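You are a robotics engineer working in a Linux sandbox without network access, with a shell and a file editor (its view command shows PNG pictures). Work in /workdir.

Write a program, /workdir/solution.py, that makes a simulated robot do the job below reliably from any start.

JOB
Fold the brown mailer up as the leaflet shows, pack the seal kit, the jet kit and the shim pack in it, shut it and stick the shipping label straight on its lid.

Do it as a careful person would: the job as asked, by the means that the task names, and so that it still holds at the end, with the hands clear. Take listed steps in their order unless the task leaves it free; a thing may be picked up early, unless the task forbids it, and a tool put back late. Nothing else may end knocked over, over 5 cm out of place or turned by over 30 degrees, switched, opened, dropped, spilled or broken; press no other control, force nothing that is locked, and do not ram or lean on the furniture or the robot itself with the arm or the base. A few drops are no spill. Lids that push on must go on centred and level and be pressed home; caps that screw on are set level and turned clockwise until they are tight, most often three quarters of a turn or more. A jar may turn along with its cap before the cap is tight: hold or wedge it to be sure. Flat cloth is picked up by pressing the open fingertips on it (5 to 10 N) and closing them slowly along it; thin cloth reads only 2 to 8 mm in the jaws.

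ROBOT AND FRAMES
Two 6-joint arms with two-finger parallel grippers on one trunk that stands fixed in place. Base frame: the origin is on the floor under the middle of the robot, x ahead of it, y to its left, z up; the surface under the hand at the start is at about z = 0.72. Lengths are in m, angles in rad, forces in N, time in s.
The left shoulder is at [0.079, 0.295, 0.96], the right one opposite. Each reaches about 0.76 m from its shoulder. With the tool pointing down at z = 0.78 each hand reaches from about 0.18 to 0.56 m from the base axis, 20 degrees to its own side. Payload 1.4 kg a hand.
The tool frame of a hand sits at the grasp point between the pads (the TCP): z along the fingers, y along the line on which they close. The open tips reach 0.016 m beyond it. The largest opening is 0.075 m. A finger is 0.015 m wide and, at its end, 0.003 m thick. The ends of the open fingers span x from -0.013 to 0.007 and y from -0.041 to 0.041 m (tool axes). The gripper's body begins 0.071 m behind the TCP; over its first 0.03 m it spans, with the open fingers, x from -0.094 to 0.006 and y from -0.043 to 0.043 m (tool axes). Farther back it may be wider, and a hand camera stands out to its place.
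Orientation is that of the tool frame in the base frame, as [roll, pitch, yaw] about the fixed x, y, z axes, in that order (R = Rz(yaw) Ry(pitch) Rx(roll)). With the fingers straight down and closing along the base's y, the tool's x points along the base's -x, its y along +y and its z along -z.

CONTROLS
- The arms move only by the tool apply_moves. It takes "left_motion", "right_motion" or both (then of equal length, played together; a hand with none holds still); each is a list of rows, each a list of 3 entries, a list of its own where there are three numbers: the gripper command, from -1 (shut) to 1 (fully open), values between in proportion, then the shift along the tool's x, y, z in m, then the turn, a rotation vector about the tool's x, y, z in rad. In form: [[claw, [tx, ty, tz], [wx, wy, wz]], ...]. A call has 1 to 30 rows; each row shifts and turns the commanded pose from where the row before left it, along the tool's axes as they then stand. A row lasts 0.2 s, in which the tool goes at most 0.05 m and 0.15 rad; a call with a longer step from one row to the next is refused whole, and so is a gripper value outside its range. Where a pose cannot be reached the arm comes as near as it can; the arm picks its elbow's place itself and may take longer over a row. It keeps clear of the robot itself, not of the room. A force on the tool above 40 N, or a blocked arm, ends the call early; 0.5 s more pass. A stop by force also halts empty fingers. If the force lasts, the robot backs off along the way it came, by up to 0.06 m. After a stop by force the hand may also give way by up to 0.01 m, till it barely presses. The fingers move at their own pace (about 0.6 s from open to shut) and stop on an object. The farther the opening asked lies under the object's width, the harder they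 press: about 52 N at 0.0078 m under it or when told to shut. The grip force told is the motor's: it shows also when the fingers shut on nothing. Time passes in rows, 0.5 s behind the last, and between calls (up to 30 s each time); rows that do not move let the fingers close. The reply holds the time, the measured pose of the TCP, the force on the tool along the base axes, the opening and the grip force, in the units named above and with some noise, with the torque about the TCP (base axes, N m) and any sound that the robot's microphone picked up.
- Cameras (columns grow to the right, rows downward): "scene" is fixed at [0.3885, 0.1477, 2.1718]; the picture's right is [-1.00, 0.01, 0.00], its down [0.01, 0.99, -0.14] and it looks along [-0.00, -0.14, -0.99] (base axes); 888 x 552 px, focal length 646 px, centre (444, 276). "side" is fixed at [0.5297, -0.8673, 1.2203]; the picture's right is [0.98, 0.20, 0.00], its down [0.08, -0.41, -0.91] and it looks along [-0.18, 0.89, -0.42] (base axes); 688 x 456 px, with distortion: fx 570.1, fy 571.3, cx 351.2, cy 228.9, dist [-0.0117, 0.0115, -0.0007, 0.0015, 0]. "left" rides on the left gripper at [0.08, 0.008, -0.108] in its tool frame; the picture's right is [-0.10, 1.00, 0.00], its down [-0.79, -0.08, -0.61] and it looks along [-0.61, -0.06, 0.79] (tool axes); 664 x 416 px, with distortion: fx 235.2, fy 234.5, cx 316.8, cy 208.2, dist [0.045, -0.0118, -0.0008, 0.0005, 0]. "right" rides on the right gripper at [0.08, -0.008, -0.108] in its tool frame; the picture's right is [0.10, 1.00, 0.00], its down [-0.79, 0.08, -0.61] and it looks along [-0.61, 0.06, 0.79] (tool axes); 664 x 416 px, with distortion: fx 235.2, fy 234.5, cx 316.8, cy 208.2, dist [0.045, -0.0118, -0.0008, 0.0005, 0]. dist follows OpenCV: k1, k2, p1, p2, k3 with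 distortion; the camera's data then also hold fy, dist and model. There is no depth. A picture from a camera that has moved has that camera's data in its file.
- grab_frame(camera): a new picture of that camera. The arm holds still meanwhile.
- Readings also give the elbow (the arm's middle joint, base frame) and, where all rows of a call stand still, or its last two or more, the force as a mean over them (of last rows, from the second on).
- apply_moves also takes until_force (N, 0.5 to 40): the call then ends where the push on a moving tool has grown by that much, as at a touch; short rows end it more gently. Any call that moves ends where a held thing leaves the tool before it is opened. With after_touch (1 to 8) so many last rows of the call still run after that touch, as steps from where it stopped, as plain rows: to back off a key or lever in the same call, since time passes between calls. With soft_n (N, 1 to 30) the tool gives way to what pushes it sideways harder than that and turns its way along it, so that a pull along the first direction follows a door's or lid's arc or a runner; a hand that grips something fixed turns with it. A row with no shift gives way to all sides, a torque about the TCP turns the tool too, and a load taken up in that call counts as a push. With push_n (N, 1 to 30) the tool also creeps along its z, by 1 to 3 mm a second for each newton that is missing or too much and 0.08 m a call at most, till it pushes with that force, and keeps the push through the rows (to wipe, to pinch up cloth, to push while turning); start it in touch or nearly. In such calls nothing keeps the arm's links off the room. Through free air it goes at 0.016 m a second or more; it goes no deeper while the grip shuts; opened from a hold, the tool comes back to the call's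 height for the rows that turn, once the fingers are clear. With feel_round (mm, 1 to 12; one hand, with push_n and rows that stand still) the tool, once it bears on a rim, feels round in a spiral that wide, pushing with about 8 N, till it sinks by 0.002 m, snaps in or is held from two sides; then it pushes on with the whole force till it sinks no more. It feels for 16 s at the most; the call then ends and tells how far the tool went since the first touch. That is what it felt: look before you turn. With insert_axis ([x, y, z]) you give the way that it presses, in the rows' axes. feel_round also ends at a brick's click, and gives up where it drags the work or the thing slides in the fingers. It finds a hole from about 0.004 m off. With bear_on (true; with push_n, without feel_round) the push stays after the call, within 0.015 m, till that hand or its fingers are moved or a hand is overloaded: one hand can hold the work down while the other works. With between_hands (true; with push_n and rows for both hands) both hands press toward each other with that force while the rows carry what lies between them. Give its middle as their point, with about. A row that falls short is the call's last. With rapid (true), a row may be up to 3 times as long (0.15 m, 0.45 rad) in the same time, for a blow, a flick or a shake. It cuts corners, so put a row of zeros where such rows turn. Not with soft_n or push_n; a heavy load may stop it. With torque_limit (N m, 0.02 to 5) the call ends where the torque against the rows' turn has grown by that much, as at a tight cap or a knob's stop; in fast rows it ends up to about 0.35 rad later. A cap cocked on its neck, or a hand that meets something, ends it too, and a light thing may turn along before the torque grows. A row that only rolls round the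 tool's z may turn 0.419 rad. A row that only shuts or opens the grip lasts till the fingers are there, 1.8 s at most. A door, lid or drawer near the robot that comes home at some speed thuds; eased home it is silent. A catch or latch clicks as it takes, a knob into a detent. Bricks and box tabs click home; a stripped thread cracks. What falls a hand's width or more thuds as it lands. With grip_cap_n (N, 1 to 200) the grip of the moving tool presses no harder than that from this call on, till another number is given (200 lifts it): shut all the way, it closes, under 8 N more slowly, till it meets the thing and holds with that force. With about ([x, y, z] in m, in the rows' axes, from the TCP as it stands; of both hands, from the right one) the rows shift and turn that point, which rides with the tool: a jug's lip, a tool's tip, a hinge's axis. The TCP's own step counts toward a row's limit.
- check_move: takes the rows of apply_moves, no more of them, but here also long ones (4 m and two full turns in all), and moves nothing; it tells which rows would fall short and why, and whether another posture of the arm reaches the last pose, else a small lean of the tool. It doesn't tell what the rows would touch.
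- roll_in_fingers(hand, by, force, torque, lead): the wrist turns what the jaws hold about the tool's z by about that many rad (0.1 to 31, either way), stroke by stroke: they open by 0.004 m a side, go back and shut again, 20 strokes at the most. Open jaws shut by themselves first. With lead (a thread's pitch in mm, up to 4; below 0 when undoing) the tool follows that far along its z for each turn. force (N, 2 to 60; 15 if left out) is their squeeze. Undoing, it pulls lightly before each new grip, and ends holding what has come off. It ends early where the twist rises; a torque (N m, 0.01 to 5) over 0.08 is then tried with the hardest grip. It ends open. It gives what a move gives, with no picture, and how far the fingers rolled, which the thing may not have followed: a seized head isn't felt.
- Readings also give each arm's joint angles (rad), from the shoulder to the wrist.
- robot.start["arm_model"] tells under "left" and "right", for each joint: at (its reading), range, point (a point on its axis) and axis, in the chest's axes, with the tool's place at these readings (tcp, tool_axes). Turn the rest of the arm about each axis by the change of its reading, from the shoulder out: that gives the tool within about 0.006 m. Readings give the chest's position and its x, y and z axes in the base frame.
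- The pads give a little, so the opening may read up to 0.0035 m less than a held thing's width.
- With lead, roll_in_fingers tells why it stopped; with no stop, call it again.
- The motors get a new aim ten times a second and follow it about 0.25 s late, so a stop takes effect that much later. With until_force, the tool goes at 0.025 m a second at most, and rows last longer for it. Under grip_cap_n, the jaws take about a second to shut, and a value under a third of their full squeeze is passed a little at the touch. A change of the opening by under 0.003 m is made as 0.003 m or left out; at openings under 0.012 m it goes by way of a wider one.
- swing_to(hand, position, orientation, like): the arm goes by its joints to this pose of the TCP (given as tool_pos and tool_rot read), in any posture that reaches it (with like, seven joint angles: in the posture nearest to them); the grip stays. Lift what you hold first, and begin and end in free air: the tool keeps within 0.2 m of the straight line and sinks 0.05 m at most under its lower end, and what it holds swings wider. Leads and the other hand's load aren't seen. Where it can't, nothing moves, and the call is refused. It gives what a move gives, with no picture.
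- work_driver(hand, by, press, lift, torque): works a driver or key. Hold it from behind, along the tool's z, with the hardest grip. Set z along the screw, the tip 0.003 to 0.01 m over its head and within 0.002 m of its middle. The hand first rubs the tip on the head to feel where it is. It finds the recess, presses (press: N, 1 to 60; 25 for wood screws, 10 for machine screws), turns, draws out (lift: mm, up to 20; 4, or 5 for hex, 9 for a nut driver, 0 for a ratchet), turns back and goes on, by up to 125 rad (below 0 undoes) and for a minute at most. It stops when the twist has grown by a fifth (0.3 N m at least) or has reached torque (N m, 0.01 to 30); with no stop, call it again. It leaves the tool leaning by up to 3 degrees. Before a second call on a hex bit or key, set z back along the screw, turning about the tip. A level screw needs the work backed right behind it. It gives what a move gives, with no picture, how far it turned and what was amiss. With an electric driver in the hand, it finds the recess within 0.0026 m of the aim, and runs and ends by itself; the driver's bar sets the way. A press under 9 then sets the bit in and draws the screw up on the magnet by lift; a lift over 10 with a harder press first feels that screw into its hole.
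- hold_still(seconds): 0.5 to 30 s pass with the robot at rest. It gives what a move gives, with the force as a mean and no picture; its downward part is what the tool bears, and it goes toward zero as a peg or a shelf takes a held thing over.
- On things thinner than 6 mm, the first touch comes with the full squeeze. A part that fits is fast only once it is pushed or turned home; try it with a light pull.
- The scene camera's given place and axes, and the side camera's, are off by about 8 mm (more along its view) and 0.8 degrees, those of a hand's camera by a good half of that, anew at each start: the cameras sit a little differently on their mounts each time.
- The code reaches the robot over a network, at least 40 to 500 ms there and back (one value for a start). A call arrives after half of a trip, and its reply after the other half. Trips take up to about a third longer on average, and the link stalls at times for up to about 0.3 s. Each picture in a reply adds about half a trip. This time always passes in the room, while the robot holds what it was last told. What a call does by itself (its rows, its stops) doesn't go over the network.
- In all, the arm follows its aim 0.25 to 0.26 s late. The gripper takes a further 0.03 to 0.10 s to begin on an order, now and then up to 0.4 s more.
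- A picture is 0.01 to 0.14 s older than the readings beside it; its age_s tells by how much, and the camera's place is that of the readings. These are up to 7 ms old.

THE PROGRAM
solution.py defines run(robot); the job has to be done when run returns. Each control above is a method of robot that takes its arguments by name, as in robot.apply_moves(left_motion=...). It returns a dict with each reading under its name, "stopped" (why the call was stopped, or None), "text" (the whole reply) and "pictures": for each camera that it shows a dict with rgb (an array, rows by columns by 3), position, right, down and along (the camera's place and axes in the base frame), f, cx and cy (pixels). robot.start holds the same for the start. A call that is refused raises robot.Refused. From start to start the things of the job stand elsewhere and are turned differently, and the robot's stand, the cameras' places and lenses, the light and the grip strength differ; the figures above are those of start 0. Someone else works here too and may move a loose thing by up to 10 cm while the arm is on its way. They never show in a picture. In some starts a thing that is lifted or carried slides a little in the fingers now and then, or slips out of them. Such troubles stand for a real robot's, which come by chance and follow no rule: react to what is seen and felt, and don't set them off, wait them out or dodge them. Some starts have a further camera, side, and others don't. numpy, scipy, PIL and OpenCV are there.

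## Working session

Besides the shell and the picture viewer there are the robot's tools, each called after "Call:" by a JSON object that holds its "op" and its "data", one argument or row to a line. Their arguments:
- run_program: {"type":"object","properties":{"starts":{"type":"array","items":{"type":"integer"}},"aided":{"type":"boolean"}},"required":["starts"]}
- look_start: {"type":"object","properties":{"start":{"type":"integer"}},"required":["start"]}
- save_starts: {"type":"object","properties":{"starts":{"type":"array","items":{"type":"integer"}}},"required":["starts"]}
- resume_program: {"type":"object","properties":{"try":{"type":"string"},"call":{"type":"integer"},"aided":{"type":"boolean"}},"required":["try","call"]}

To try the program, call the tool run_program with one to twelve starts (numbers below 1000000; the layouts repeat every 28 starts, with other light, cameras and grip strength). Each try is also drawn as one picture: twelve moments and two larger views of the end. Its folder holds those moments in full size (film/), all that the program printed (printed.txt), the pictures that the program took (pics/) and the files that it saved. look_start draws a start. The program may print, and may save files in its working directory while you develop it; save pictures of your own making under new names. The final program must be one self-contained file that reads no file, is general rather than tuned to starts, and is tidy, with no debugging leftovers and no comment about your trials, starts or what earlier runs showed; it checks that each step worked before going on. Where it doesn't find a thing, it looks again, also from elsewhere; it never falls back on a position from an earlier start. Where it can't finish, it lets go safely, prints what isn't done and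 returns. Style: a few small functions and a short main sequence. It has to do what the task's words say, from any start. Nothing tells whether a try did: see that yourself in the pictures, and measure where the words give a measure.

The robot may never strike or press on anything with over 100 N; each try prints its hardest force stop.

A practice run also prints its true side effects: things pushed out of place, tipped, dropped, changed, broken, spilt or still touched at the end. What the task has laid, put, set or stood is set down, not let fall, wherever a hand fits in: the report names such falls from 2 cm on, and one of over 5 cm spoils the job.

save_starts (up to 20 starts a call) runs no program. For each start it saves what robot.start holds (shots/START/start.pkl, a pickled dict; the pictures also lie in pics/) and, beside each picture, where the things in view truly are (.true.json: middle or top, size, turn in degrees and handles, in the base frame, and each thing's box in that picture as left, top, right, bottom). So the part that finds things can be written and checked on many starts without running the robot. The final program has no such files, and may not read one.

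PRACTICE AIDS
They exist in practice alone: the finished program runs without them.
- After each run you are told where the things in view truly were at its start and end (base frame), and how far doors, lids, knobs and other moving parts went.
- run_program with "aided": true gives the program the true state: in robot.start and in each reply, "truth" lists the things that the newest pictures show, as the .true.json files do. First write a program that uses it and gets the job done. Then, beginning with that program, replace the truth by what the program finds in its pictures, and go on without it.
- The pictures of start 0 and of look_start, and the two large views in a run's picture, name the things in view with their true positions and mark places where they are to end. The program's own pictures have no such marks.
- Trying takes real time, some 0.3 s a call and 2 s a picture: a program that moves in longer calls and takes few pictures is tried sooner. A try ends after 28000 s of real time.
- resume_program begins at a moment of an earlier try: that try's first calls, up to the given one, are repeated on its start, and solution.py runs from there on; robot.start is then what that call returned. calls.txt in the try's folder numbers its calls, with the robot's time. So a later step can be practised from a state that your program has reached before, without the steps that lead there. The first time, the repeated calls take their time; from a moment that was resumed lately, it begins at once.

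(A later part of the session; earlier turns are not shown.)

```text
truly, parts that move: brown mailer back wall turns from 90 (shut) to 0 (open) degrees: -0 at the start, -0 to 92.2 on the way, 87.1 at the end; brown mailer front wall turns from 90 (shut) to 0 (open) degrees: 0 at the start, 0 to 142.4 on the way, 89.6 at the end; brown mailer left outer wall turns from 90 (shut) to 0 (open) degrees: 0 at the start, -0.1 to 90.5 on the way, 13.6 at the end; brown mailer left back ear turns from 90 (shut) to 0 (open) degrees: 0 at the start, 0 to 172 on the way, 89.1 at the end; brown mailer left front ear turns from 90 (shut) to 0 (open) degrees: 0 at the start, -10.8 to 164.3 on the way, 89.4 at the end; brown mailer right outer wall turns from 90 (shut) to 0 (open) degrees: 0 at the start, -0.1 to 90.5 on the way, 89.6 at the end; brown mailer left wall top turns from 90 (shut) to 0 (open) degrees: 0 at the start, -0.2 to 76.9 on the way, 35 at the end; brown mailer right back ear turns from 90 (shut) to 0 (open) degrees: 0 at the start, 0 to 172 on the way, 89.5 at the end
Stopped: the box does not move. Not done: stand the box ready; pack the kits; fold the wings; crease the tuck flap; crease the lid; shut the lid; stick the label on

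start 105: the program ran to its end; ended at 1005 s after 443 calls; force stops 0; side effects: none; picture: runs/110_start105/film.png
truly, at the start (base frame, m): brown mailer middle [0.302, 0.011, 0.721], turned -113.0 degrees; seal kit middle [0.436, 0.337, 0.74], turned -85.0 degrees; brown mailer inside top [0.305, 0.01, 0.723], turned -113.0 degrees; jet kit middle [0.595, 0.35, 0.74], turned -85.0 degrees; shim pack middle [0.516, 0.343, 0.74], turned -85.0 degrees; shipping label middle [0.51, -0.35, 0.795], turned -92.0 degrees; brown mailer right outer wall middle [0.248, -0.117, 0.721], turned to 0.0 degrees (shut 90.0, open 0.0); brown mailer front wall middle [0.213, 0.049, 0.721], turned to 0.0 degrees (shut 90.0, open 0.0); brown mailer right front ear middle [0.164, -0.069, 0.721], turned to -0.0 degrees (shut 90.0, open 0.0); brown mailer back wall middle [0.391, -0.027, 0.721], turned to -0.0 degrees (shut 90.0, open 0.0); brown mailer right wall top middle [0.233, -0.153, 0.721], turned to 0.0 degrees (shut 90.0, open 0.0); brown mailer right back ear middle [0.34, -0.144, 0.721], turned to 0.0 degrees (shut 90.0, open 0.0); brown mailer right inner wall middle [0.218, -0.188, 0.721], turned to 0.0 degrees (shut 90.0, open 0.0); brown mailer left outer wall middle [0.356, 0.139, 0.721], turned to 0.0 degrees (shut 90.0, open 0.0); brown mailer left front ear middle [0.263, 0.166, 0.721], turned to -0.0 degrees (shut 90.0, open 0.0); brown mailer left back ear middle [0.439, 0.092, 0.721], turned to 0.0 degrees (shut 90.0, open 0.0)
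truly, at the end (base frame, m): brown mailer middle [0.409, 0.011, 0.721], turned -95.0 degrees; seal kit middle [0.399, -0.042, 0.731], turned 175.0 degrees; jet kit middle [0.409, 0.072, 0.731], turned 174.0 degrees; shim pack middle [0.403, 0.016, 0.731], turned 174.0 degrees; shipping label middle [0.404, -0.006, 0.792], turned -96.0 degrees; brown mailer right wall top middle [0.4, -0.089, 0.792], turned to 93.0 degrees (shut 90.0, open 0.0); brown mailer left wall top middle [0.418, 0.11, 0.792], turned to 93.4 degrees (shut 90.0, open 0.0); brown mailer right front ear middle [0.366, -0.086, 0.756], turned to 89.6 degrees (shut 90.0, open 0.0); brown mailer left front ear middle [0.384, 0.113, 0.756], turned to 89.6 degrees (shut 90.0, open 0.0); brown mailer front wall middle [0.347, 0.016, 0.757], turned to 89.3 degrees (shut 90.0, open 0.0); brown mailer tuck flap middle [0.35, 0.016, 0.756], turned to 88.5 degrees (shut 90.0, open 0.0); brown mailer lid middle [0.409, 0.011, 0.79], turned to 91.2 degrees (shut 90.0, open 0.0); brown mailer right lid wing middle [0.402, -0.081, 0.764], turned to 90.1 degrees (shut 90.0, open 0.0); brown mailer right outer wall middle [0.4, -0.093, 0.757], turned to 89.6 degrees (shut 90.0, open 0.0); brown mailer right inner wall middle [0.4, -0.085, 0.757], turned to 86.4 degrees (shut 90.0, open 0.0); brown mailer left lid wing middle [0.418, 0.102, 0.764], turned to 90.4 degrees (shut 90.0, open 0.0)
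truly, parts that move: brown mailer right outer wall turns from 90 (shut) to 0 (open) degrees: 0 at the start, -8.3 to 90.4 on the way, 89.6 at the end; brown mailer front wall turns from 90 (shut) to 0 (open) degrees: 0 at the start, 0 to 140.8 on the way, 89.3 at the end; brown mailer right front ear turns from 90 (shut) to 0 (open) degrees: -0 at the start, -7.7 to 164.4 on the way, 89.6 at the end; brown mailer back wall turns from 90 (shut) to 0 (open) degrees: -0 at the start, -0 to 92.2 on the way, 91.1 at the end; brown mailer right wall top turns from 90 (shut) to 0 (open) degrees: 0 at the start, 0 to 93.1 on the way, 93 at the end; brown mailer right back ear turns from 90 (shut) to 0 (open) degrees: 0 at the start, 0 to 172 on the way, 89.6 at the end; brown mailer right inner wall turns from 90 (shut) to 0 (open) degrees: 0 at the start, 0 to 120 on the way, 86.4 at the end; brown mailer left outer wall turns from 90 (shut) to 0 (open) degrees: 0 at the start, -0.4 to 90.7 on the way, 89.6 at the end

start 106: the program ran to its end; ended at 945 s after 446 calls; force stops 0; side effects: none; picture: runs/110_start106/film.png
truly, at the start (base frame, m): brown mailer middle [0.37, -0.215, 0.721], turned -84.0 degrees; seal kit middle [0.532, 0.178, 0.74], turned -76.0 degrees; brown mailer inside top [0.374, -0.214, 0.723], turned -84.0 degrees; jet kit middle [0.687, 0.218, 0.74], turned -76.0 degrees; shim pack middle [0.61, 0.198, 0.74], turned -76.0 degrees; shipping label middle [0.511, -0.47, 0.795], turned -79.0 degrees; brown mailer front wall middle [0.274, -0.224, 0.721], turned to 0.0 degrees (shut 90.0, open 0.0); brown mailer left front ear middle [0.262, -0.097, 0.721], turned to -0.0 degrees (shut 90.0, open 0.0); brown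 mailer left outer wall middle [0.356, -0.077, 0.721], turned to 0.0 degrees (shut 90.0, open 0.0); brown mailer left wall top middle [0.352, -0.038, 0.721], turned to 0.0 degrees (shut 90.0, open 0.0); brown mailer left inner wall middle [0.349, 0.0, 0.721], turned to 0.0 degrees (shut 90.0, open 0.0); brown mailer left back ear middle [0.453, -0.078, 0.721], turned to 0.0 degrees (shut 90.0, open 0.0); brown mailer back wall middle [0.467, -0.205, 0.721], turned to -0.0 degrees (shut 90.0, open 0.0); brown mailer right front ear middle [0.287, -0.351, 0.721], turned to -0.0 degrees (shut 90.0, open 0.0); brown mailer right outer wall middle [0.384, -0.353, 0.721], turned to 0.0 degrees (shut 90.0, open 0.0); brown mailer right wall top middle [0.388, -0.392, 0.721], turned to 0.0 degrees (shut 90.0, open 0.0)
truly, at the end (base frame, m): brown mailer middle [0.407, -0.006, 0.721], turned -95.0 degrees; seal kit middle [0.401, -0.059, 0.731], turned 176.0 degrees; brown mailer inside top [0.411, -0.006, 0.723], turned -95.0 degrees; jet kit middle [0.41, 0.053, 0.731], turned 174.0 degrees; shim pack middle [0.402, -0.002, 0.731], turned 176.0 degrees; shipping label middle [0.406, -0.024, 0.792], turned -95.0 degrees; brown mailer right wall top middle [0.397, -0.105, 0.792], turned to 92.9 degrees (shut 90.0, open 0.0); brown mailer left wall top middle [0.416, 0.094, 0.792], turned to 92.8 degrees (shut 90.0, open 0.0); brown mailer right front ear middle [0.363, -0.102, 0.756], turned to 89.5 degrees (shut 90.0, open 0.0); brown mailer left front ear middle [0.382, 0.097, 0.756], turned to 89.5 degrees (shut 90.0, open 0.0); brown mailer right lid wing middle [0.399, -0.098, 0.764], turned to 89.2 degrees (shut 90.0, open 0.0); brown mailer front wall middle [0.345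, 0.0, 0.757], turned to 89.3 degrees (shut 90.0, open 0.0); brown mailer right outer wall middle [0.397, -0.109, 0.757], turned to 89.6 degrees (shut 90.0, open 0.0); brown mailer right inner wall middle [0.398, -0.102, 0.757], turned to 86.5 degrees (shut 90.0, open 0.0); brown mailer tuck flap middle [0.348, 0.0, 0.756], turned to 88.5 degrees (shut 90.0, open 0.0); brown mailer lid middle [0.407, -0.006, 0.79], turned to 91.1 degrees (shut 90.0, open 0.0)
truly, parts that move: brown mailer front wall turns from 90 (shut) to 0 (open) degrees: 0 at the start, 0 to 141.3 on the way, 89.3 at the end; brown mailer left front ear turns from 90 (shut) to 0 (open) degrees: -0 at the start, -8.6 to 163.8 on the way, 89.5 at the end; brown mailer left outer wall turns from 90 (shut) to 0 (open) degrees: 0 at the start, 0 to 91.1 on the way, 89.6 at the end; brown mailer left wall top turns from 90 (shut) to 0 (open) degrees: 0 at the start, -0.3 to 93 on the way, 92.8 at the end; brown mailer left inner wall turns from 90 (shut) to 0 (open) degrees: 0 at the start, 0 to 121 on the way, 86.6 at the end; brown mailer left back ear turns from 90 (shut) to 0 (open) degrees: 0 at the start, 0 to 172 on the way, 89.6 at the end; brown mailer back wall turns from 90 (shut) to 0 (open) degrees: -0 at the start, -0 to 92.2 on the way, 91.1 at the end; brown mailer right front ear turns from 90 (shut) to 0 (open) degrees: -0 at the start, -8.6 to 163.9 on the way, 89.5 at the end

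start 107: the program ran to its end; ended at 1085 s after 494 calls; force stops 0; side effects: none; picture: runs/110_start107/film.png
truly, at the start (base frame, m): brown mailer middle [0.308, -0.122, 0.721], turned -122.0 degrees; seal kit middle [0.404, 0.297, 0.74], turned -140.0 degrees; brown mailer inside top [0.312, -0.124, 0.723], turned -122.0 degrees; jet kit middle [0.508, 0.175, 0.74], turned -140.0 degrees; shim pack middle [0.456, 0.236, 0.74], turned -140.0 degrees; shipping label middle [0.407, -0.502, 0.795], turned -70.0 degrees; brown mailer back wall middle [0.391, -0.173, 0.721], turned to -0.0 degrees (shut 90.0, open 0.0); brown mailer right back ear middle [0.322, -0.281, 0.721], turned to 0.0 degrees (shut 90.0, open 0.0); brown mailer right outer wall middle [0.235, -0.241, 0.721], turned to 0.0 degrees (shut 90.0, open 0.0); brown mailer lid middle [0.472, -0.223, 0.721], turned to -0.0 degrees (shut 90.0, open 0.0); brown mailer left back ear middle [0.457, -0.064, 0.721], turned to 0.0 degrees (shut 90.0, open 0.0); brown mailer right lid wing middle [0.41, -0.325, 0.721], turned to 0.0 degrees (shut 90.0, open 0.0); brown mailer front wall middle [0.226, -0.071, 0.721], turned to 0.0 degrees (shut 90.0, open 0.0); brown mailer right wall top middle [0.215, -0.274, 0.721], turned to 0.0 degrees (shut 90.0, open 0.0); brown mailer left outer wall middle [0.381, -0.004, 0.721], turned to 0.0 degrees (shut 90.0, open 0.0); brown mailer right front ear middle [0.16, -0.181, 0.721], turned to -0.0 degrees (shut 90.0, open 0.0)
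truly, at the end (base frame, m): brown mailer middle [0.404, -0.045, 0.721], turned -92.0 degrees; seal kit middle [0.394, -0.099, 0.731], turned 177.0 degrees; brown mailer inside top [0.408, -0.045, 0.723], turned -92.0 degrees; jet kit middle [0.404, 0.015, 0.731], turned 177.0 degrees; shim pack middle [0.399, -0.041, 0.731], turned 177.0 degrees; shipping label middle [0.38, 0.012, 0.792], turned -93.0 degrees; brown mailer right wall top middle [0.4, -0.145, 0.792], turned to 93.5 degrees (shut 90.0, open 0.0); brown mailer left wall top middle [0.409, 0.056, 0.792], turned to 92.8 degrees (shut 90.0, open 0.0); brown mailer front wall middle [0.343, -0.042, 0.757], turned to 89.4 degrees (shut 90.0, open 0.0); brown mailer lid middle [0.405, -0.045, 0.79], turned to 91.4 degrees (shut 90.0, open 0.0); brown mailer tuck flap middle [0.346, -0.042, 0.756], turned to 88.2 degrees (shut 90.0, open 0.0); brown mailer left front ear middle [0.374, 0.057, 0.756], turned to 89.5 degrees (shut 90.0, open 0.0); brown mailer right lid wing middle [0.402, -0.136, 0.764], turned to 90.7 degrees (shut 90.0, open 0.0); brown mailer right inner wall middle [0.401, -0.141, 0.757], turned to 85.9 degrees (shut 90.0, open 0.0); brown mailer right outer wall middle [0.4, -0.148, 0.757], turned to 89.6 degrees (shut 90.0, open 0.0); brown mailer left lid wing middle [0.41, 0.047, 0.764], turned to 90.7 degrees (shut 90.0, open 0.0)
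truly, parts that move: brown mailer back wall turns from 90 (shut) to 0 (open) degrees: -0 at the start, -0 to 92.2 on the way, 91.1 at the end; brown mailer right back ear turns from 90 (shut) to 0 (open) degrees: 0 at the start, 0 to 172 on the way, 89.6 at the end; brown mailer right outer wall turns from 90 (shut) to 0 (open) degrees: 0 at the start, -0.1 to 90.4 on the way, 89.6 at the end; brown mailer lid turns from 90 (shut) to 0 (open) degrees: -0 at the start, -1.1 to 91.5 on the way, 91.4 at the end; brown mailer left back ear turns from 90 (shut) to 0 (open) degrees: 0 at the start, 0 to 172 on the way, 89.6 at the end; brown mailer right lid wing turns from 90 (shut) to 0 (open) degrees: 0 at the start, 0 to 152.2 on the way, 90.7 at the end; brown mailer front wall turns from 90 (shut) to 0 (open) degrees: 0 at the start, 0 to 142.5 on the way, 89.4 at the end; brown mailer right wall top turns from 90 (shut) to 0 (open) degrees: 0 at the start, -0.1 to 93.7 on the way, 93.5 at the end
Stopped: the label is not to be seen. Not done: stick the label on

start 108: the program ran to its end; ended at 1017 s after 448 calls; force stops 0; side effects: none; picture: runs/110_start108/film.png
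truly, at the start (base frame, m): brown mailer middle [0.377, -0.019, 0.721], turned -99.0 degrees; seal kit middle [0.435, 0.419, 0.74], turned -98.0 degrees; brown mailer inside top [0.381, -0.02, 0.723], turned -99.0 degrees; jet kit middle [0.593, 0.397, 0.74], turned -98.0 degrees; shim pack middle [0.514, 0.408, 0.74], turned -98.0 degrees; shipping label middle [0.529, -0.328, 0.795], turned -68.0 degrees; brown mailer front wall middle [0.282, -0.005, 0.721], turned to 0.0 degrees (shut 90.0, open 0.0); brown mailer right front ear middle [0.263, -0.131, 0.721], turned to -0.0 degrees (shut 90.0, open 0.0); brown mailer right outer wall middle [0.356, -0.157, 0.721], turned to 0.0 degrees (shut 90.0, open 0.0); brown mailer left front ear middle [0.302, 0.121, 0.721], turned to -0.0 degrees (shut 90.0, open 0.0); brown mailer right wall top middle [0.35, -0.195, 0.721], turned to 0.0 degrees (shut 90.0, open 0.0); brown mailer left outer wall middle [0.399, 0.118, 0.721], turned to 0.0 degrees (shut 90.0, open 0.0); brown mailer back wall middle [0.473, -0.034, 0.721], turned to -0.0 degrees (shut 90.0, open 0.0); brown mailer right inner wall middle [0.344, -0.233, 0.721], turned to 0.0 degrees (shut 90.0, open 0.0); brown mailer right back ear middle [0.452, -0.16, 0.721], turned to 0.0 degrees (shut 90.0, open 0.0); brown mailer left wall top middle [0.405, 0.156, 0.721], turned to 0.0 degrees (shut 90.0, open 0.0)
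truly, at the end (base frame, m): brown mailer middle [0.426, 0.01, 0.721], turned -94.0 degrees; seal kit middle [0.416, -0.045, 0.731], turned 175.0 degrees; brown mailer inside top [0.43, 0.01, 0.723], turned -94.0 degrees; jet kit middle [0.426, 0.07, 0.731], turned 175.0 degrees; shim pack middle [0.418, 0.014, 0.731], turned 176.0 degrees; shipping label middle [0.424, -0.006, 0.792], turned -94.0 degrees; brown mailer right wall top middle [0.419, -0.09, 0.792], turned to 93.0 degrees (shut 90.0, open 0.0); brown mailer left wall top middle [0.434, 0.11, 0.792], turned to 93.5 degrees (shut 90.0, open 0.0); brown mailer right front ear middle [0.384, -0.087, 0.756], turned to 89.6 degrees (shut 90.0, open 0.0); brown mailer left front ear middle [0.4, 0.113, 0.756], turned to 89.6 degrees (shut 90.0, open 0.0); brown mailer front wall middle [0.364, 0.015, 0.757], turned to 89.3 degrees (shut 90.0, open 0.0); brown mailer tuck flap middle [0.367, 0.015, 0.756], turned to 88.5 degrees (shut 90.0, open 0.0); brown mailer right lid wing middle [0.42, -0.081, 0.764], turned to 91.3 degrees (shut 90.0, open 0.0); brown mailer lid middle [0.426, 0.01, 0.79], turned to 91.1 degrees (shut 90.0, open 0.0); brown mailer right outer wall middle [0.418, -0.093, 0.757], turned to 89.6 degrees (shut 90.0, open 0.0); brown mailer right inner wall middle [0.419, -0.086, 0.757], turned to 86.4 degrees (shut 90.0, open 0.0)
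truly, parts that move: brown mailer front wall turns from 90 (shut) to 0 (open) degrees: 0 at the start, 0 to 140.6 on the way, 89.3 at the end; brown mailer right front ear turns from 90 (shut) to 0 (open) degrees: -0 at the start, -7.4 to 163.6 on the way, 89.6 at the end; brown mailer right outer wall turns from 90 (shut) to 0 (open) degrees: 0 at the start, -0.1 to 90.4 on the way, 89.6 at the end; brown mailer left front ear turns from 90 (shut) to 0 (open) degrees: -0 at the start, -7.4 to 164.3 on the way, 89.6 at the end; brown mailer right wall top turns from 90 (shut) to 0 (open) degrees: 0 at the start, 0 to 93.1 on the way, 93 at the end; brown mailer left outer wall turns from 90 (shut) to 0 (open) degrees: 0 at the start, -0.1 to 91.3 on the way, 89.6 at the end; brown mailer back wall turns from 90 (shut) to 0 (open) degrees: -0 at the start, -0.1 to 92.2 on the way, 91.1 at the end; brown mailer right inner wall turns from 90 (shut) to 0 (open) degrees: 0 at the start, 0 to 125.4 on the way, 86.4 at the end

start 109: the program ran to its end; ended at 1063 s after 434 calls; force stops 0; side effects: none; picture: runs/110_start109/film.png
truly, at the start (base frame, m): brown mailer middle [0.3, 0.018, 0.721], turned -87.0 degrees; seal kit middle [0.405, 0.431, 0.74], turned -115.0 degrees; brown mailer inside top [0.304, 0.018, 0.723], turned -87.0 degrees; jet kit middle [0.551, 0.365, 0.74], turned -115.0 degrees; shim pack middle [0.478, 0.398, 0.74], turned -115.0 degrees; shipping label middle [0.469, -0.25, 0.795], turned -76.0 degrees; label feeder middle [0.506, -0.241, 0.757], turned -76.0 degrees; brown mailer right inner wall middle [0.311, -0.198, 0.721], turned to 0.0 degrees (shut 90.0, open 0.0); brown mailer right wall top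 middle [0.309, -0.159, 0.721], turned to 0.0 degrees (shut 90.0, open 0.0); brown mailer right outer wall middle [0.307, -0.121, 0.721], turned to 0.0 degrees (shut 90.0, open 0.0); brown mailer right back ear middle [0.402, -0.104, 0.721], turned to 0.0 degrees (shut 90.0, open 0.0); brown mailer left inner wall middle [0.288, 0.234, 0.721], turned to 0.0 degrees (shut 90.0, open 0.0); parts order board middle [0.474, 0.389, 0.734], turned 155.0 degrees; brown mailer right lid wing middle [0.498, -0.09, 0.721], turned to 0.0 degrees (shut 90.0, open 0.0); brown mailer right front ear middle [0.211, -0.114, 0.721], turned to -0.0 degrees (shut 90.0, open 0.0); brown mailer left wall top middle [0.29, 0.196, 0.721], turned to 0.0 degrees (shut 90.0, open 0.0)
truly, at the end (base frame, m): brown mailer middle [0.43, 0.009, 0.721], turned -101.0 degrees; seal kit middle [0.416, -0.046, 0.731], turned 171.0 degrees; brown mailer inside top [0.434, 0.008, 0.723], turned -101.0 degrees; jet kit middle [0.438, 0.066, 0.731], turned 169.0 degrees; shim pack middle [0.425, 0.012, 0.731], turned 170.0 degrees; shipping label middle [0.425, -0.007, 0.792], turned -102.0 degrees; brown mailer right wall top middle [0.411, -0.089, 0.792], turned to 93.0 degrees (shut 90.0, open 0.0); brown mailer right front ear middle [0.378, -0.083, 0.756], turned to 89.6 degrees (shut 90.0, open 0.0); brown mailer left wall top middle [0.448, 0.108, 0.792], turned to 92.9 degrees (shut 90.0, open 0.0); brown mailer front wall middle [0.369, 0.02, 0.757], turned to 89.3 degrees (shut 90.0, open 0.0); brown mailer right lid wing middle [0.414, -0.081, 0.764], turned to 91.2 degrees (shut 90.0, open 0.0); brown mailer tuck flap middle [0.372, 0.02, 0.756], turned to 88.5 degrees (shut 90.0, open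 0.0); brown mailer right outer wall middle [0.411, -0.093, 0.757], turned to 89.6 degrees (shut 90.0, open 0.0); brown mailer right inner wall middle [0.412, -0.086, 0.757], turned to 86.4 degrees (shut 90.0, open 0.0); brown mailer left front ear middle [0.414, 0.114, 0.756], turned to 89.6 degrees (shut 90.0, open 0.0); brown mailer lid middle [0.43, 0.009, 0.79], turned to 91.1 degrees (shut 90.0, open 0.0)
truly, parts that move: brown mailer right inner wall turns from 90 (shut) to 0 (open) degrees: 0 at the start, 0 to 132.3 on the way, 86.4 at the end; brown mailer right wall top turns from 90 (shut) to 0 (open) degrees: 0 at the start, -0.6 to 93.1 on the way, 93 at the end; brown mailer right outer wall turns from 90 (shut) to 0 (open) degrees: 0 at the start, -0.1 to 90.5 on the way, 89.6 at the end; brown mailer right back ear turns from 90 (shut) to 0 (open) degrees: 0 at the start, 0 to 172 on the way, 89.6 at the end; brown mailer left inner wall turns from 90 (shut) to 0 (open) degrees: 0 at the start, 0 to 120.6 on the way, 86.5 at the end; brown mailer right lid wing turns from 90 (shut) to 0 (open) degrees: 0 at the start, 0 to 153 on the way, 91.2 at the end; brown mailer right front ear turns from 90 (shut) to 0 (open) degrees: -0 at the start, -5.8 to 164.3 on the way, 89.6 at the end; brown mailer left wall top turns from 90 (shut) to 0 (open) degrees: 0 at the start, -0.3 to 93.1 on the way, 92.9 at the end

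start 110: the program ran to its end; ended at 943 s after 445 calls; force stops 0; side effects: none; picture: runs/110_start110/film.png
truly, at the start (base frame, m): brown mailer middle [0.27, -0.157, 0.721], turned -80.0 degrees; seal kit middle [0.546, 0.216, 0.74], turned 40.0 degrees; brown mailer inside top [0.274, -0.156, 0.723], turned -80.0 degrees; jet kit middle [0.443, 0.338, 0.74], turned 40.0 degrees; shim pack middle [0.495, 0.277, 0.74], turned 40.0 degrees; shipping label middle [0.478, -0.471, 0.795], turned -68.0 degrees; brown mailer back wall middle [0.366, -0.139, 0.721], turned to -0.0 degrees (shut 90.0, open 0.0); brown mailer left back ear middle [0.341, -0.014, 0.721], turned to 0.0 degrees (shut 90.0, open 0.0); brown mailer left lid wing middle [0.438, -0.005, 0.721], turned to 0.0 degrees (shut 90.0, open 0.0); brown mailer left inner wall middle [0.231, 0.056, 0.721], turned to 0.0 degrees (shut 90.0, open 0.0); brown mailer left wall top middle [0.238, 0.018, 0.721], turned to 0.0 degrees (shut 90.0, open 0.0); parts order board middle [0.503, 0.284, 0.734], turned -50.0 degrees; brown mailer left outer wall middle [0.245, -0.02, 0.721], turned to 0.0 degrees (shut 90.0, open 0.0); brown mailer front wall middle [0.175, -0.174, 0.721], turned to 0.0 degrees (shut 90.0, open 0.0); brown mailer right back ear middle [0.388, -0.265, 0.721], turned to 0.0 degrees (shut 90.0, open 0.0); brown mailer lid middle [0.459, -0.122, 0.721], turned to -0.0 degrees (shut 90.0, open 0.0)
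truly, at the end (base frame, m): brown mailer middle [0.41, 0.012, 0.721], turned -96.0 degrees; seal kit middle [0.398, -0.042, 0.731], turned -6.0 degrees; brown mailer inside top [0.414, 0.011, 0.723], turned -96.0 degrees; jet kit middle [0.408, 0.073, 0.731], turned -6.0 degrees; shim pack middle [0.4, 0.018, 0.731], turned -6.0 degrees; shipping label middle [0.409, -0.014, 0.792], turned -99.0 degrees; brown mailer right wall top middle [0.4, -0.088, 0.792], turned to 93.5 degrees (shut 90.0, open 0.0); brown mailer left wall top middle [0.42, 0.111, 0.792], turned to 93.2 degrees (shut 90.0, open 0.0); brown mailer right front ear middle [0.366, -0.084, 0.756], turned to 89.6 degrees (shut 90.0, open 0.0); brown mailer left front ear middle [0.386, 0.115, 0.756], turned to 89.6 degrees (shut 90.0, open 0.0); brown mailer front wall middle [0.348, 0.018, 0.757], turned to 89.3 degrees (shut 90.0, open 0.0); brown mailer lid middle [0.41, 0.012, 0.79], turned to 91.1 degrees (shut 90.0, open 0.0); brown mailer tuck flap middle [0.351, 0.018, 0.756], turned to 88.5 degrees (shut 90.0, open 0.0); brown mailer right lid wing middle [0.402, -0.079, 0.764], turned to 91.3 degrees (shut 90.0, open 0.0); brown mailer right outer wall middle [0.4, -0.091, 0.757], turned to 89.6 degrees (shut 90.0, open 0.0); brown mailer right inner wall middle [0.4, -0.084, 0.757], turned to 85.9 degrees (shut 90.0, open 0.0)
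truly, parts that move: brown mailer back wall turns from 90 (shut) to 0 (open) degrees: -0 at the start, -0 to 92.2 on the way, 91.1 at the end; brown mailer left back ear turns from 90 (shut) to 0 (open) degrees: 0 at the start, 0 to 172 on the way, 89.6 at the end; brown mailer left lid wing turns from 90 (shut) to 0 (open) degrees: 0 at the start, 0 to 146.6 on the way, 89.2 at the end; brown mailer left inner wall turns from 90 (shut) to 0 (open) degrees: 0 at the start, 0 to 120.2 on the way, 86.2 at the end; brown mailer left wall top turns from 90 (shut) to 0 (open) degrees: 0 at the start, -0.3 to 93.4 on the way, 93.2 at the end; brown mailer left outer wall turns from 90 (shut) to 0 (open) degrees: 0 at the start, -0.1 to 90.4 on the way, 89.6 at the end; brown mailer front wall turns from 90 (shut) to 0 (open) degrees: 0 at the start, 0 to 139.5 on the way, 89.3 at the end; brown mailer right back ear turns from 90 (shut) to 0 (open) degrees: 0 at the start, 0 to 172 on the way, 89.6 at the end

start 111: the program ran to its end; ended at 972 s after 457 calls; force stops 0; side effects: none; picture: runs/110_start111/film.png
truly, at the start (base frame, m): brown mailer middle [0.365, -0.113, 0.721], turned -78.0 degrees; seal kit middle [0.462, 0.288, 0.74], turned -139.0 degrees; brown mailer inside top [0.369, -0.112, 0.723], turned -78.0 degrees; jet kit middle [0.567, 0.167, 0.74], turned -139.0 degrees; shim pack middle [0.515, 0.228, 0.74], turned -139.0 degrees; shipping label middle [0.481, -0.431, 0.795], turned -102.0 degrees; brown mailer front wall middle [0.271, -0.134, 0.721], turned to 0.0 degrees (shut 90.0, open 0.0); brown mailer left front ear middle [0.244, -0.009, 0.721], turned to -0.0 degrees (shut 90.0, open 0.0); brown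 mailer left outer wall middle [0.335, 0.023, 0.721], turned to 0.0 degrees (shut 90.0, open 0.0); brown mailer back wall middle [0.46, -0.092, 0.721], turned to -0.0 degrees (shut 90.0, open 0.0); brown mailer right front ear middle [0.299, -0.258, 0.721], turned to -0.0 degrees (shut 90.0, open 0.0); brown mailer right outer wall middle [0.395, -0.249, 0.721], turned to 0.0 degrees (shut 90.0, open 0.0); brown mailer left wall top middle [0.327, 0.061, 0.721], turned to 0.0 degrees (shut 90.0, open 0.0); brown mailer left back ear middle [0.431, 0.032, 0.721], turned to 0.0 degrees (shut 90.0, open 0.0); brown mailer right wall top middle [0.403, -0.287, 0.721], turned to 0.0 degrees (shut 90.0, open 0.0); brown mailer left inner wall middle [0.319, 0.098, 0.721], turned to 0.0 degrees (shut 90.0, open 0.0)
truly, at the end (base frame, m): brown mailer middle [0.415, 0.001, 0.721], turned -94.0 degrees; seal kit middle [0.408, -0.055, 0.731], turned 177.0 degrees; brown mailer inside top [0.419, 0.0, 0.723], turned -94.0 degrees; jet kit middle [0.416, 0.059, 0.731], turned 177.0 degrees; shim pack middle [0.409, 0.004, 0.731], turned 177.0 degrees; shipping label middle [0.414, -0.016, 0.792], turned -94.0 degrees; brown mailer right wall top middle [0.409, -0.099, 0.792], turned to 93.6 degrees (shut 90.0, open 0.0); brown mailer left wall top middle [0.421, 0.101, 0.792], turned to 93.5 degrees (shut 90.0, open 0.0); brown mailer right front ear middle [0.375, -0.097, 0.756], turned to 89.6 degrees (shut 90.0, open 0.0); brown mailer left front ear middle [0.387, 0.103, 0.756], turned to 89.6 degrees (shut 90.0, open 0.0); brown mailer right lid wing middle [0.41, -0.091, 0.764], turned to 91.1 degrees (shut 90.0, open 0.0); brown mailer front wall middle [0.353,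 0.005, 0.757], turned to 89.3 degrees (shut 90.0, open 0.0); brown mailer tuck flap middle [0.356, 0.004, 0.756], turned to 88.5 degrees (shut 90.0, open 0.0); brown mailer right outer wall middle [0.409, -0.103, 0.757], turned to 89.6 degrees (shut 90.0, open 0.0); brown mailer lid middle [0.415, 0.001, 0.79], turned to 91.1 degrees (shut 90.0, open 0.0); brown mailer right inner wall middle [0.409, -0.095, 0.757], turned to 85.8 degrees (shut 90.0, open 0.0)
truly, parts that move: brown mailer front wall turns from 90 (shut) to 0 (open) degrees: 0 at the start, 0 to 140.1 on the way, 89.3 at the end; brown mailer left front ear turns from 90 (shut) to 0 (open) degrees: -0 at the start, -6.8 to 164.5 on the way, 89.6 at the end; brown mailer left outer wall turns from 90 (shut) to 0 (open) degrees: 0 at the start, 0 to 90.4 on the way, 89.6 at the end; brown mailer back wall turns from 90 (shut) to 0 (open) degrees: -0 at the start, -0 to 92.2 on the way, 91.1 at the end; brown mailer right front ear turns from 90 (shut) to 0 (open) degrees: -0 at the start, -6.7 to 163.8 on the way, 89.6 at the end; brown mailer right outer wall turns from 90 (shut) to 0 (open) degrees: 0 at the start, -0.1 to 90.4 on the way, 89.6 at the end; brown mailer left wall top turns from 90 (shut) to 0 (open) degrees: 0 at the start, -0.3 to 93.6 on the way, 93.5 at the end; brown mailer left back ear turns from 90 (shut) to 0 (open) degrees: 0 at the start, 0 to 172 on the way, 89.6 at the end

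start 112: the program ran to its end; ended at 1010 s after 491 calls; force stops 0; side effects: none; picture: runs/110_start112/film.png
truly, at the start (base frame, m): brown mailer middle [0.291, -0.089, 0.721], turned -71.0 degrees; seal kit middle [0.451, 0.237, 0.74], turned 26.0 degrees; brown mailer inside top [0.295, -0.088, 0.723], turned -71.0 degrees; jet kit middle [0.381, 0.382, 0.74], turned 26.0 degrees; shim pack middle [0.416, 0.31, 0.74], turned 26.0 degrees; shipping label middle [0.422, -0.358, 0.795], turned -113.0 degrees; brown mailer back wall middle [0.384, -0.058, 0.721], turned to -0.0 degrees (shut 90.0, open 0.0); brown mailer front wall middle [0.2, -0.12, 0.721], turned to 0.0 degrees (shut 90.0, open 0.0); brown mailer right outer wall middle [0.336, -0.221, 0.721], turned to 0.0 degrees (shut 90.0, open 0.0); brown mailer right back ear middle [0.423, -0.179, 0.721], turned to 0.0 degrees (shut 90.0, open 0.0); brown mailer left outer wall middle [0.247, 0.043, 0.721], turned to 0.0 degrees (shut 90.0, open 0.0); brown mailer left back ear middle [0.341, 0.063, 0.721], turned to 0.0 degrees (shut 90.0, open 0.0); brown mailer right front ear middle [0.242, -0.241, 0.721], turned to -0.0 degrees (shut 90.0, open 0.0); brown mailer right wall top middle [0.349, -0.257, 0.721], turned to 0.0 degrees (shut 90.0, open 0.0); brown mailer lid middle [0.474, -0.027, 0.721], turned to -0.0 degrees (shut 90.0, open 0.0); brown mailer left front ear middle [0.16, 0.001, 0.721], turned to -0.0 degrees (shut 90.0, open 0.0)
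truly, at the end (base frame, m): brown mailer middle [0.457, -0.003, 0.721], turned -88.0 degrees; seal kit middle [0.455, -0.059, 0.731], turned 2.0 degrees; brown mailer inside top [0.461, -0.003, 0.723], turned -88.0 degrees; jet kit middle [0.448, 0.057, 0.731], turned 2.0 degrees; shim pack middle [0.448, -0.001, 0.731], turned 1.0 degrees; shipping label middle [0.422, -0.358, 0.795], turned -113.0 degrees; label feeder middle [0.457, -0.373, 0.757], turned -113.0 degrees; parts order board middle [0.431, 0.315, 0.734], turned -63.0 degrees
truly, parts that move: brown mailer back wall turns from 90 (shut) to 0 (open) degrees: -0 at the start, -0 to 92.2 on the way, 91.1 at the end; brown mailer front wall turns from 90 (shut) to 0 (open) degrees: 0 at the start, 0 to 140 on the way, 90.9 at the end; brown mailer right outer wall turns from 90 (shut) to 0 (open) degrees: 0 at the start, -8.7 to 90.4 on the way, 89.6 at the end; brown mailer right back ear turns from 90 (shut) to 0 (open) degrees: 0 at the start, 0 to 172 on the way, 89.6 at the end; brown mailer left outer wall turns from 90 (shut) to 0 (open) degrees: 0 at the start, -0.1 to 90.6 on the way, 89.6 at the end; brown mailer left back ear turns from 90 (shut) to 0 (open) degrees: 0 at the start, 0 to 172 on the way, 89.6 at the end; brown mailer right front ear turns from 90 (shut) to 0 (open) degrees: -0 at the start, -6.7 to 163.9 on the way, 89.6 at the end; brown mailer right wall top turns from 90 (shut) to 0 (open) degrees: 0 at the start, -0.2 to 93.8 on the way, 93.7 at the end
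Stopped: the lid does not stay shut. Not done: shut the lid; stick the label on

start 113: the program ran to its end; ended at 1036 s after 439 calls; force stops 0; side effects: none; picture: runs/110_start113/film.png
truly, at the start (base frame, m): brown mailer middle [0.358, 0.066, 0.721], turned -83.0 degrees; seal kit middle [0.661, 0.403, 0.74], turned 82.0 degrees; brown mailer inside top [0.361, 0.067, 0.723], turned -83.0 degrees; jet kit middle [0.502, 0.425, 0.74], turned 82.0 degrees; shim pack middle [0.582, 0.414, 0.74], turned 82.0 degrees; shipping label middle [0.553, -0.318, 0.795], turned -59.0 degrees; brown mailer right front ear middle [0.277, -0.072, 0.721], turned to 0.0 degrees (shut 90.0, open 0.0); brown mailer front wall middle [0.261, 0.055, 0.721], turned to 0.0 degrees (shut 90.0, open 0.0); brown mailer right outer wall middle [0.373, -0.072, 0.721], turned to 0.0 degrees (shut 90.0, open 0.0); brown mailer right wall top middle [0.378, -0.111, 0.721], turned to 0.0 degrees (shut 90.0, open 0.0); brown mailer right inner wall middle [0.382, -0.149, 0.721], turned to 0.0 degrees (shut 90.0, open 0.0); brown mailer right back ear middle [0.467, -0.05, 0.721], turned to 0.0 degrees (shut 90.0, open 0.0); brown mailer left front ear middle [0.248, 0.182, 0.721], turned to 0.0 degrees (shut 90.0, open 0.0); brown mailer back wall middle [0.454, 0.077, 0.721], turned to -0.0 degrees (shut 90.0, open 0.0); brown mailer left outer wall middle [0.342, 0.204, 0.721], turned to 0.0 degrees (shut 90.0, open 0.0); brown mailer left wall top middle [0.337, 0.243, 0.721], turned to 0.0 degrees (shut 90.0, open 0.0)
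truly, at the end (base frame, m): brown mailer middle [0.426, -0.001, 0.721], turned -93.0 degrees; seal kit middle [0.421, -0.055, 0.731], turned -4.0 degrees; brown mailer inside top [0.43, -0.001, 0.723], turned -93.0 degrees; jet kit middle [0.422, 0.059, 0.731], turned -2.0 degrees; shim pack middle [0.418, 0.003, 0.731], turned -3.0 degrees; shipping label middle [0.424, -0.018, 0.792], turned -94.0 degrees; brown mailer right wall top middle [0.421, -0.101, 0.792], turned to 92.9 degrees (shut 90.0, open 0.0); brown mailer left wall top middle [0.432, 0.099, 0.792], turned to 93.2 degrees (shut 90.0, open 0.0); brown mailer right front ear middle [0.387, -0.099, 0.756], turned to 89.6 degrees (shut 90.0, open 0.0); brown mailer left front ear middle [0.398, 0.101, 0.756], turned to 89.6 degrees (shut 90.0, open 0.0); brown mailer right lid wing middle [0.423, -0.092, 0.764], turned to 91.0 degrees (shut 90.0, open 0.0); brown mailer front wall middle [0.365, 0.003, 0.757], turned to 89.3 degrees (shut 90.0, open 0.0); brown mailer tuck flap middle [0.368, 0.002, 0.756], turned to 88.5 degrees (shut 90.0, open 0.0); brown mailer lid middle [0.427, -0.001, 0.79], turned to 91.1 degrees (shut 90.0, open 0.0); brown mailer right outer wall middle [0.421, -0.104, 0.757], turned to 89.6 degrees (shut 90.0, open 0.0); brown mailer right inner wall middle [0.421, -0.097, 0.757], turned to 86.5 degrees (shut 90.0, open 0.0)
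truly, parts that move: brown mailer right front ear turns from 90 (shut) to 0 (open) degrees: 0 at the start, -6.7 to 163.7 on the way, 89.6 at the end; brown mailer front wall turns from 90 (shut) to 0 (open) degrees: 0 at the start, 0 to 139.9 on the way, 89.3 at the end; brown mailer right outer wall turns from 90 (shut) to 0 (open) degrees: 0 at the start, -0.1 to 90.4 on the way, 89.6 at the end; brown mailer right wall top turns from 90 (shut) to 0 (open) degrees: 0 at the start, -0.2 to 93 on the way, 92.9 at the end; brown mailer right inner wall turns from 90 (shut) to 0 (open) degrees: 0 at the start, 0 to 130.8 on the way, 86.5 at the end; brown mailer right back ear turns from 90 (shut) to 0 (open) degrees: 0 at the start, 0 to 172 on the way, 89.6 at the end; brown mailer left front ear turns from 90 (shut) to 0 (open) degrees: 0 at the start, -6.7 to 164.2 on the way, 89.6 at the end; brown mailer back wall turns from 90 (shut) to 0 (open) degrees: -0 at the start, -0 to 92.2 on the way, 91.1 at the end
```

```bash
cd /workdir; ls runs/110_start104 runs/110_start104/film; ls runs/110_start104/pics | wc -l; head -5 runs/110_start104/calls.txt | cut -c1-300; cat dev/harness.py
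```

```text
runs/110_start104:
calls.txt
film
film.png
pics
printed.txt
solution.py

runs/110_start104/film:
00_0s.png
01_41s.png
02_87s.png
03_177s.png
04_244s.png
05_339s.png
06_428s.png
07_496s.png
08_589s.png
09_780s.png
10_892s.png
11_959s.png
192
1 3.8 s apply_moves
2 4.2 s grab_frame
3 5.2 s grab_frame
4 5.8 s grab_frame
5 10.0 s apply_moves


# ================================================================ development harness
import pickle, traceback, time, copy, glob, os, sys
T0 = time.time()
OPT = dict(resume=None, first=None, last=99, then=None, snap=())
LOG = None
SHORT = {'front wall': 'F', 'back wall': 'B', 'lid': 'LID', 'tuck': 'TK'}
def ab(n): return SHORT.get(n, ''.join(w[0] for w in n.split()))
def log(*a):
    LOG.write(' '.join(map(str, a)) + '\n'); LOG.flush()
def mm(x, k=1000): return ','.join(f'{a * k:.0f}' for a in x)
def where():
    fs = [f for f in traceback.extract_stack() if f.filename.endswith('solution.py') and f.lineno < NLINES and f.name not in ('go', 'play', 'travel', 'move', 'run', 'until', '<lambda>', '<listcomp>', '<genexpr>', 'view', 'stand_back')]
    return '/'.join(f.name for f in fs[-2:]) + f':{fs[-1].lineno}' if fs else '-'
class Spy:
    def __init__(s, robot):
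        s.r = robot; s.n = 0; s.start = robot.start; s.Refused = robot.Refused; s.T = {}; s.shown = {}; s.npic = 0; s.t = 0; s.last = 0, 0; s.take(robot.start)
    def take(s, r):
        s.t = r.get('time_s', s.t)
        for t in r.get('truth', []):
            n = t['name'].replace('brown mailer ', '').replace('lid wing', 'wing').replace('lid tuck', 'tuck').replace('tuck flap', 'tuck')
            s.T[n] = dict(t, n=s.n)
    def __getattr__(s, k):
        def f(**a):
            s.n += 1
            try: r = getattr(s.r, k)(**a)
            except s.Refused as e:
                log(s.n, 'REFUSED', k, e); raise
            s.take(r)
            if k == 'grab_frame':
                s.npic += 1
                p = r['pictures'][a['camera']]; p['seq'] = s.npic
            if k == 'check_move' and 'short' in r['text']: log(s.n, 'check', where(), r['text'][:150].replace('\n', ' '))
            if k == 'apply_moves':
                s.last = s.n, r['time_s']
                extra = ' '.join(l for l in r['text'].split('\n') if l and not l.startswith(('left_', 'right_', 'time_s', 'chest', 'left joints', 'right joints', 'truth', 'stops so far', 'stopped in')))[:200]
                if extra or r['stopped']: log(s.n, '!!', where(), (r['stopped'] or '')[:90], extra)
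            return r
        return f
    def changes(s, bot):
        o = []
        for n, t in s.T.items():
            if n == 'brown mailer':
                d = rz(-bot.state['yaw']) @ (np.array(t['centre']) - [*bot.pose[:2], TABLE])
                o.insert(0, f"M{mm(d)}/{wrap(t['yaw'] - bot.state['yaw']):.0f}" + (f"/T{t['tilt']}" if t['tilt'] else ''))
            elif 'now' in t and abs(t['now'] - s.shown.get(n, 0)) > 1.4:
                o.append(f"{ab(n)}={t['now']:.0f}"); s.shown[n] = t['now']
        return ' '.join(o)
def fresh(bot, k):
    t = bot.robot.T[k]; return f"{ab(k)}{t['now']:.1f}" + '?' * (t['n'] < bot.robot.n - len(OPT.get('cams', [])))
_go, _track, _View, _look, _survey = Bot.go, track, View.__init__, Bot.look, survey
def go(bot, ways, poses=(), **options):
    try: _go(bot, ways, poses, **options)
    except Upset as e:
        log(bot.robot.n, 'UPSET', where(), str(e)[:40], bot.robot.changes(bot)); raise
    o = []; origin, axes = frame(bot.pose)
    for s in ways:
        a = bot.arms[s]; p = a.tip(a.read(bot.reply))[0]
        o.append(f"{a.name[0].upper()} {mm(axes.T @ (p - origin))} e{mm(axes.T @ (p - a.tip(a.q)[0]))} F{mm(axes.T @ bot.reply[a.name + '_force'], 1)} w{bot.width(s) * 1000:.0f}" + (' r' + mm(axes.T @ turn_vector(a.tip(a.read(bot.reply))[1] @ a.tip(a.q)[1].T), 57.3) if OPT.get('rot') else ''))
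    wh = where()
    if any(k in wh for k in OPT['snap']):
        for c in OPT.get('cams', ['side']):
            try: bot.robot.grab_frame(camera=c); o.append(f'pic{bot.robot.npic}')
            except Exception: pass
    if ('latch' in wh or OPT.get('tab')) and bot.robot.T:
        s = OPT.get('tab') or next(iter(ways)); a, b, c = (bot.robot.T[f'{HAND[s]} {k}']['now'] for k in ('outer wall', 'wall top', 'inner wall'))
        o.append(f"TAB {103.5 + 70.8 * cos(a) + 6.7 * cos(a + b) + 72.5 * cos(a + b + c):.2f},{1.35 + 70.8 * sin(a) + 6.7 * sin(a + b) + 72.5 * sin(a + b + c):.2f} o{a:.1f} t{b:.1f} {fresh(bot, 'back wall')} {fresh(bot, 'front wall')} gap {bot.arms[s].gap * 1000:.1f}>{bot.width(s) * 1000:.1f} g{bot.reply[HAND[s] + '_gripper_force']:.0f}")
    if 'label' in wh and 'shipping label' in bot.robot.T:
        t = bot.robot.T['shipping label']; o.append(f"LAB {mm(axes.T @ (np.array(t['centre']) - origin))} y{wrap(t['yaw'] - bot.state['yaw'], 180):.1f} T{t['tilt']} z{mm(np.array(t['foot_top_z']) - TABLE)}")
    log(bot.robot.n, f'{bot.robot.t:.0f}s', wh, *o, bot.robot.changes(bot))
Bot.go = go
def view_init(v, picture, name, arm=None, q=None):
    _View(v, picture, name, arm, q); v.meta = ({k: x for k, x in picture.items() if k != 'rgb'}, name, q)
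View.__init__ = view_init
LOOKS = []
def track(views, state, choices, span):
    t = time.process_time(); new = _track(views, state, choices, span); spy = BOT.robot
    LOOKS.append(dict(views=[v.meta for v in views], state=dict(state), choices=choices, span=span, new=new, truth=copy.deepcopy(spy.T), n=spy.n, where=where()))
    pickle.dump(LOOKS, open('looks.pkl', 'wb'))
    if new is None: log('   LOOK failed'); return new
    o = [f"{ab(k)} {state[k]:.0f}>{new[k]:.0f}" + (f"({spy.T[k]['now']:.0f}{'?' * (spy.T[k]['n'] < spy.n - 3)})" if k in spy.T else '') for k in dict.fromkeys(k for c in choices for k in c[0])]
    t_ = spy.T.get('brown mailer'); e = ''
    if t_: e = f"err {mm(pose_of(new)[:2] - t_['centre'][:2])}/{wrap(new['yaw'] - t_['yaw']):.1f}"
    log(f"   LOOK#{len(LOOKS) - 1} pic{spy.npic} {mm(pose_of(new)[:2])}/{new['yaw']:.1f} moved {mm((pose_of(new) - pose_of(state))[:2])}/{new['yaw'] - state['yaw']:.1f} {e}", *o, f'cpu {time.process_time() - t:.1f}')
    return new
def look(bot, *a, **k):
    _look(bot, *a, **k); checkpoint(bot, 'c'); log('   ck', bot.robot.last[0])
Bot.look = look
TRUE = {'board': 'parts order board', 'label': 'shipping label'}
def survey(bot, *names):
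    v = _survey(bot, *names); o = []
    for n in names:
        p, t = bot.things[n], bot.robot.T.get(TRUE.get(n, n))
        o.append(f"{n} {mm(p[:2])}/{p[2]:.0f}" + (f" err {mm(p[:2] - t['centre'][:2])}/{wrap(p[2] - t['yaw'], 90):.0f} z{t['centre'][2] - TABLE:.3f} T{t['tilt']}" if t else ''))
    log(f'   SURVEY pic{bot.robot.npic}', *o); return v
for _n in ('find_board', 'find_kit', 'find_label'):
    def _f(*a, _g=globals()[_n], _n=_n, **k):
        r = _g(*a, **k)
        if a[0].arm or _n == 'find_label': log('   ', _n, a[0].name, f'pic{BOT.robot.npic}', None if r is None else f'{mm(r[:2])}/{r[2]:.0f}')
        return r
    globals()[_n] = _f
_Upset = Upset.__init__
def upset_init(e, *a):
    _Upset(e, *a)
    if LOG and 'reach' not in str(a) and 'row' not in str(a): log('   raise', *a, where())
Upset.__init__ = upset_init
STEP = [0]
def checkpoint(bot, name):
    d = {k: v for k, v in vars(bot).items() if k not in ('robot', 'arms', 'reply', 'last')}
    pickle.dump((d, {s: vars(a) for s, a in bot.arms.items()}, {k: v for k, v in bot.reply.items() if k != 'pictures'}, bot.robot.last[0], STEP[0], bot.robot.T), open(f'ck_{name}_{bot.robot.last[1]}.pkl', 'wb'))
def run(robot):
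    global LOG, BOT
    LOG = open('log.txt', 'w'); spy = Spy(robot); first = 0
    if OPT['resume']:
        cks = [pickle.load(open(f, 'rb')) for f in sorted(glob.glob(f"/workdir/runs/*/ck_*_{robot.start['time_s']}.pkl"))]
        d, arms, reply, spy.n, first, spy.T = pickle.load(open('/workdir/runs/' + OPT['ck'], 'rb')) if OPT.get('ck') else [c for c in cks if np.allclose(c[2]['left_joint angles'], robot.start['left_joint angles'], atol=.003)][-1]
        spy.last = spy.n, robot.start['time_s']
        bot = Bot.__new__(Bot); vars(bot).update(d, robot=spy, reply=reply, arms={s: Arm.__new__(Arm) for s in arms})
        for s in arms: vars(bot.arms[s]).update(arms[s])
        vars(bot).setdefault('last', {}); vars(bot).setdefault('clicks', 0); vars(bot).setdefault('busy', 1); vars(bot).setdefault('doubted', {})
    else:
        bot = Bot(spy)
    BOT = bot; first = first if OPT['first'] is None else OPT['first']
    try:
        if OPT['then']: OPT['then'](bot)
        for i, (name, step) in list(enumerate(STEPS))[first:OPT['last'] + 1]:
            STEP[0] = i; log(f'==== {i} {name} call {spy.last[0]} sim {spy.t:.0f} real {time.time() - T0:.0f}')
            if i: checkpoint(bot, f's{i}')
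            step(bot)
            if i == 0: log('   CAL', *[f"{n} {np.round(corrections(bot.state, n) * ([1000] * 3 + [1] * 9 + [1000] * 3), 1).tolist()}" for n in ('scene', 'right', 'left')], f'line {bot.line:.3f} front {table_front(bot):.3f}')
        STEP[0] += 1; checkpoint(bot, f's{STEP[0]}'); log(f'==== END call {spy.n} sim {spy.t:.0f} real {time.time() - T0:.0f}')
        print('done', spy.n, round(spy.t))
    except (GiveUp, Upset, robot.Refused) as e:
        log('==== FAILED', STEP[0], repr(e)); print('FAILED step', STEP[0], str(e)[:100], spy.n, round(spy.t))
        if not OPT.get('stay'): bot.back_off()
    except Exception:
        log(traceback.format_exc()); print(traceback.format_exc()[-400:])
    log('TRUTH', *[f"{ab(n)}={t['now']:.0f}" for n, t in spy.T.items() if 'now' in t])
```

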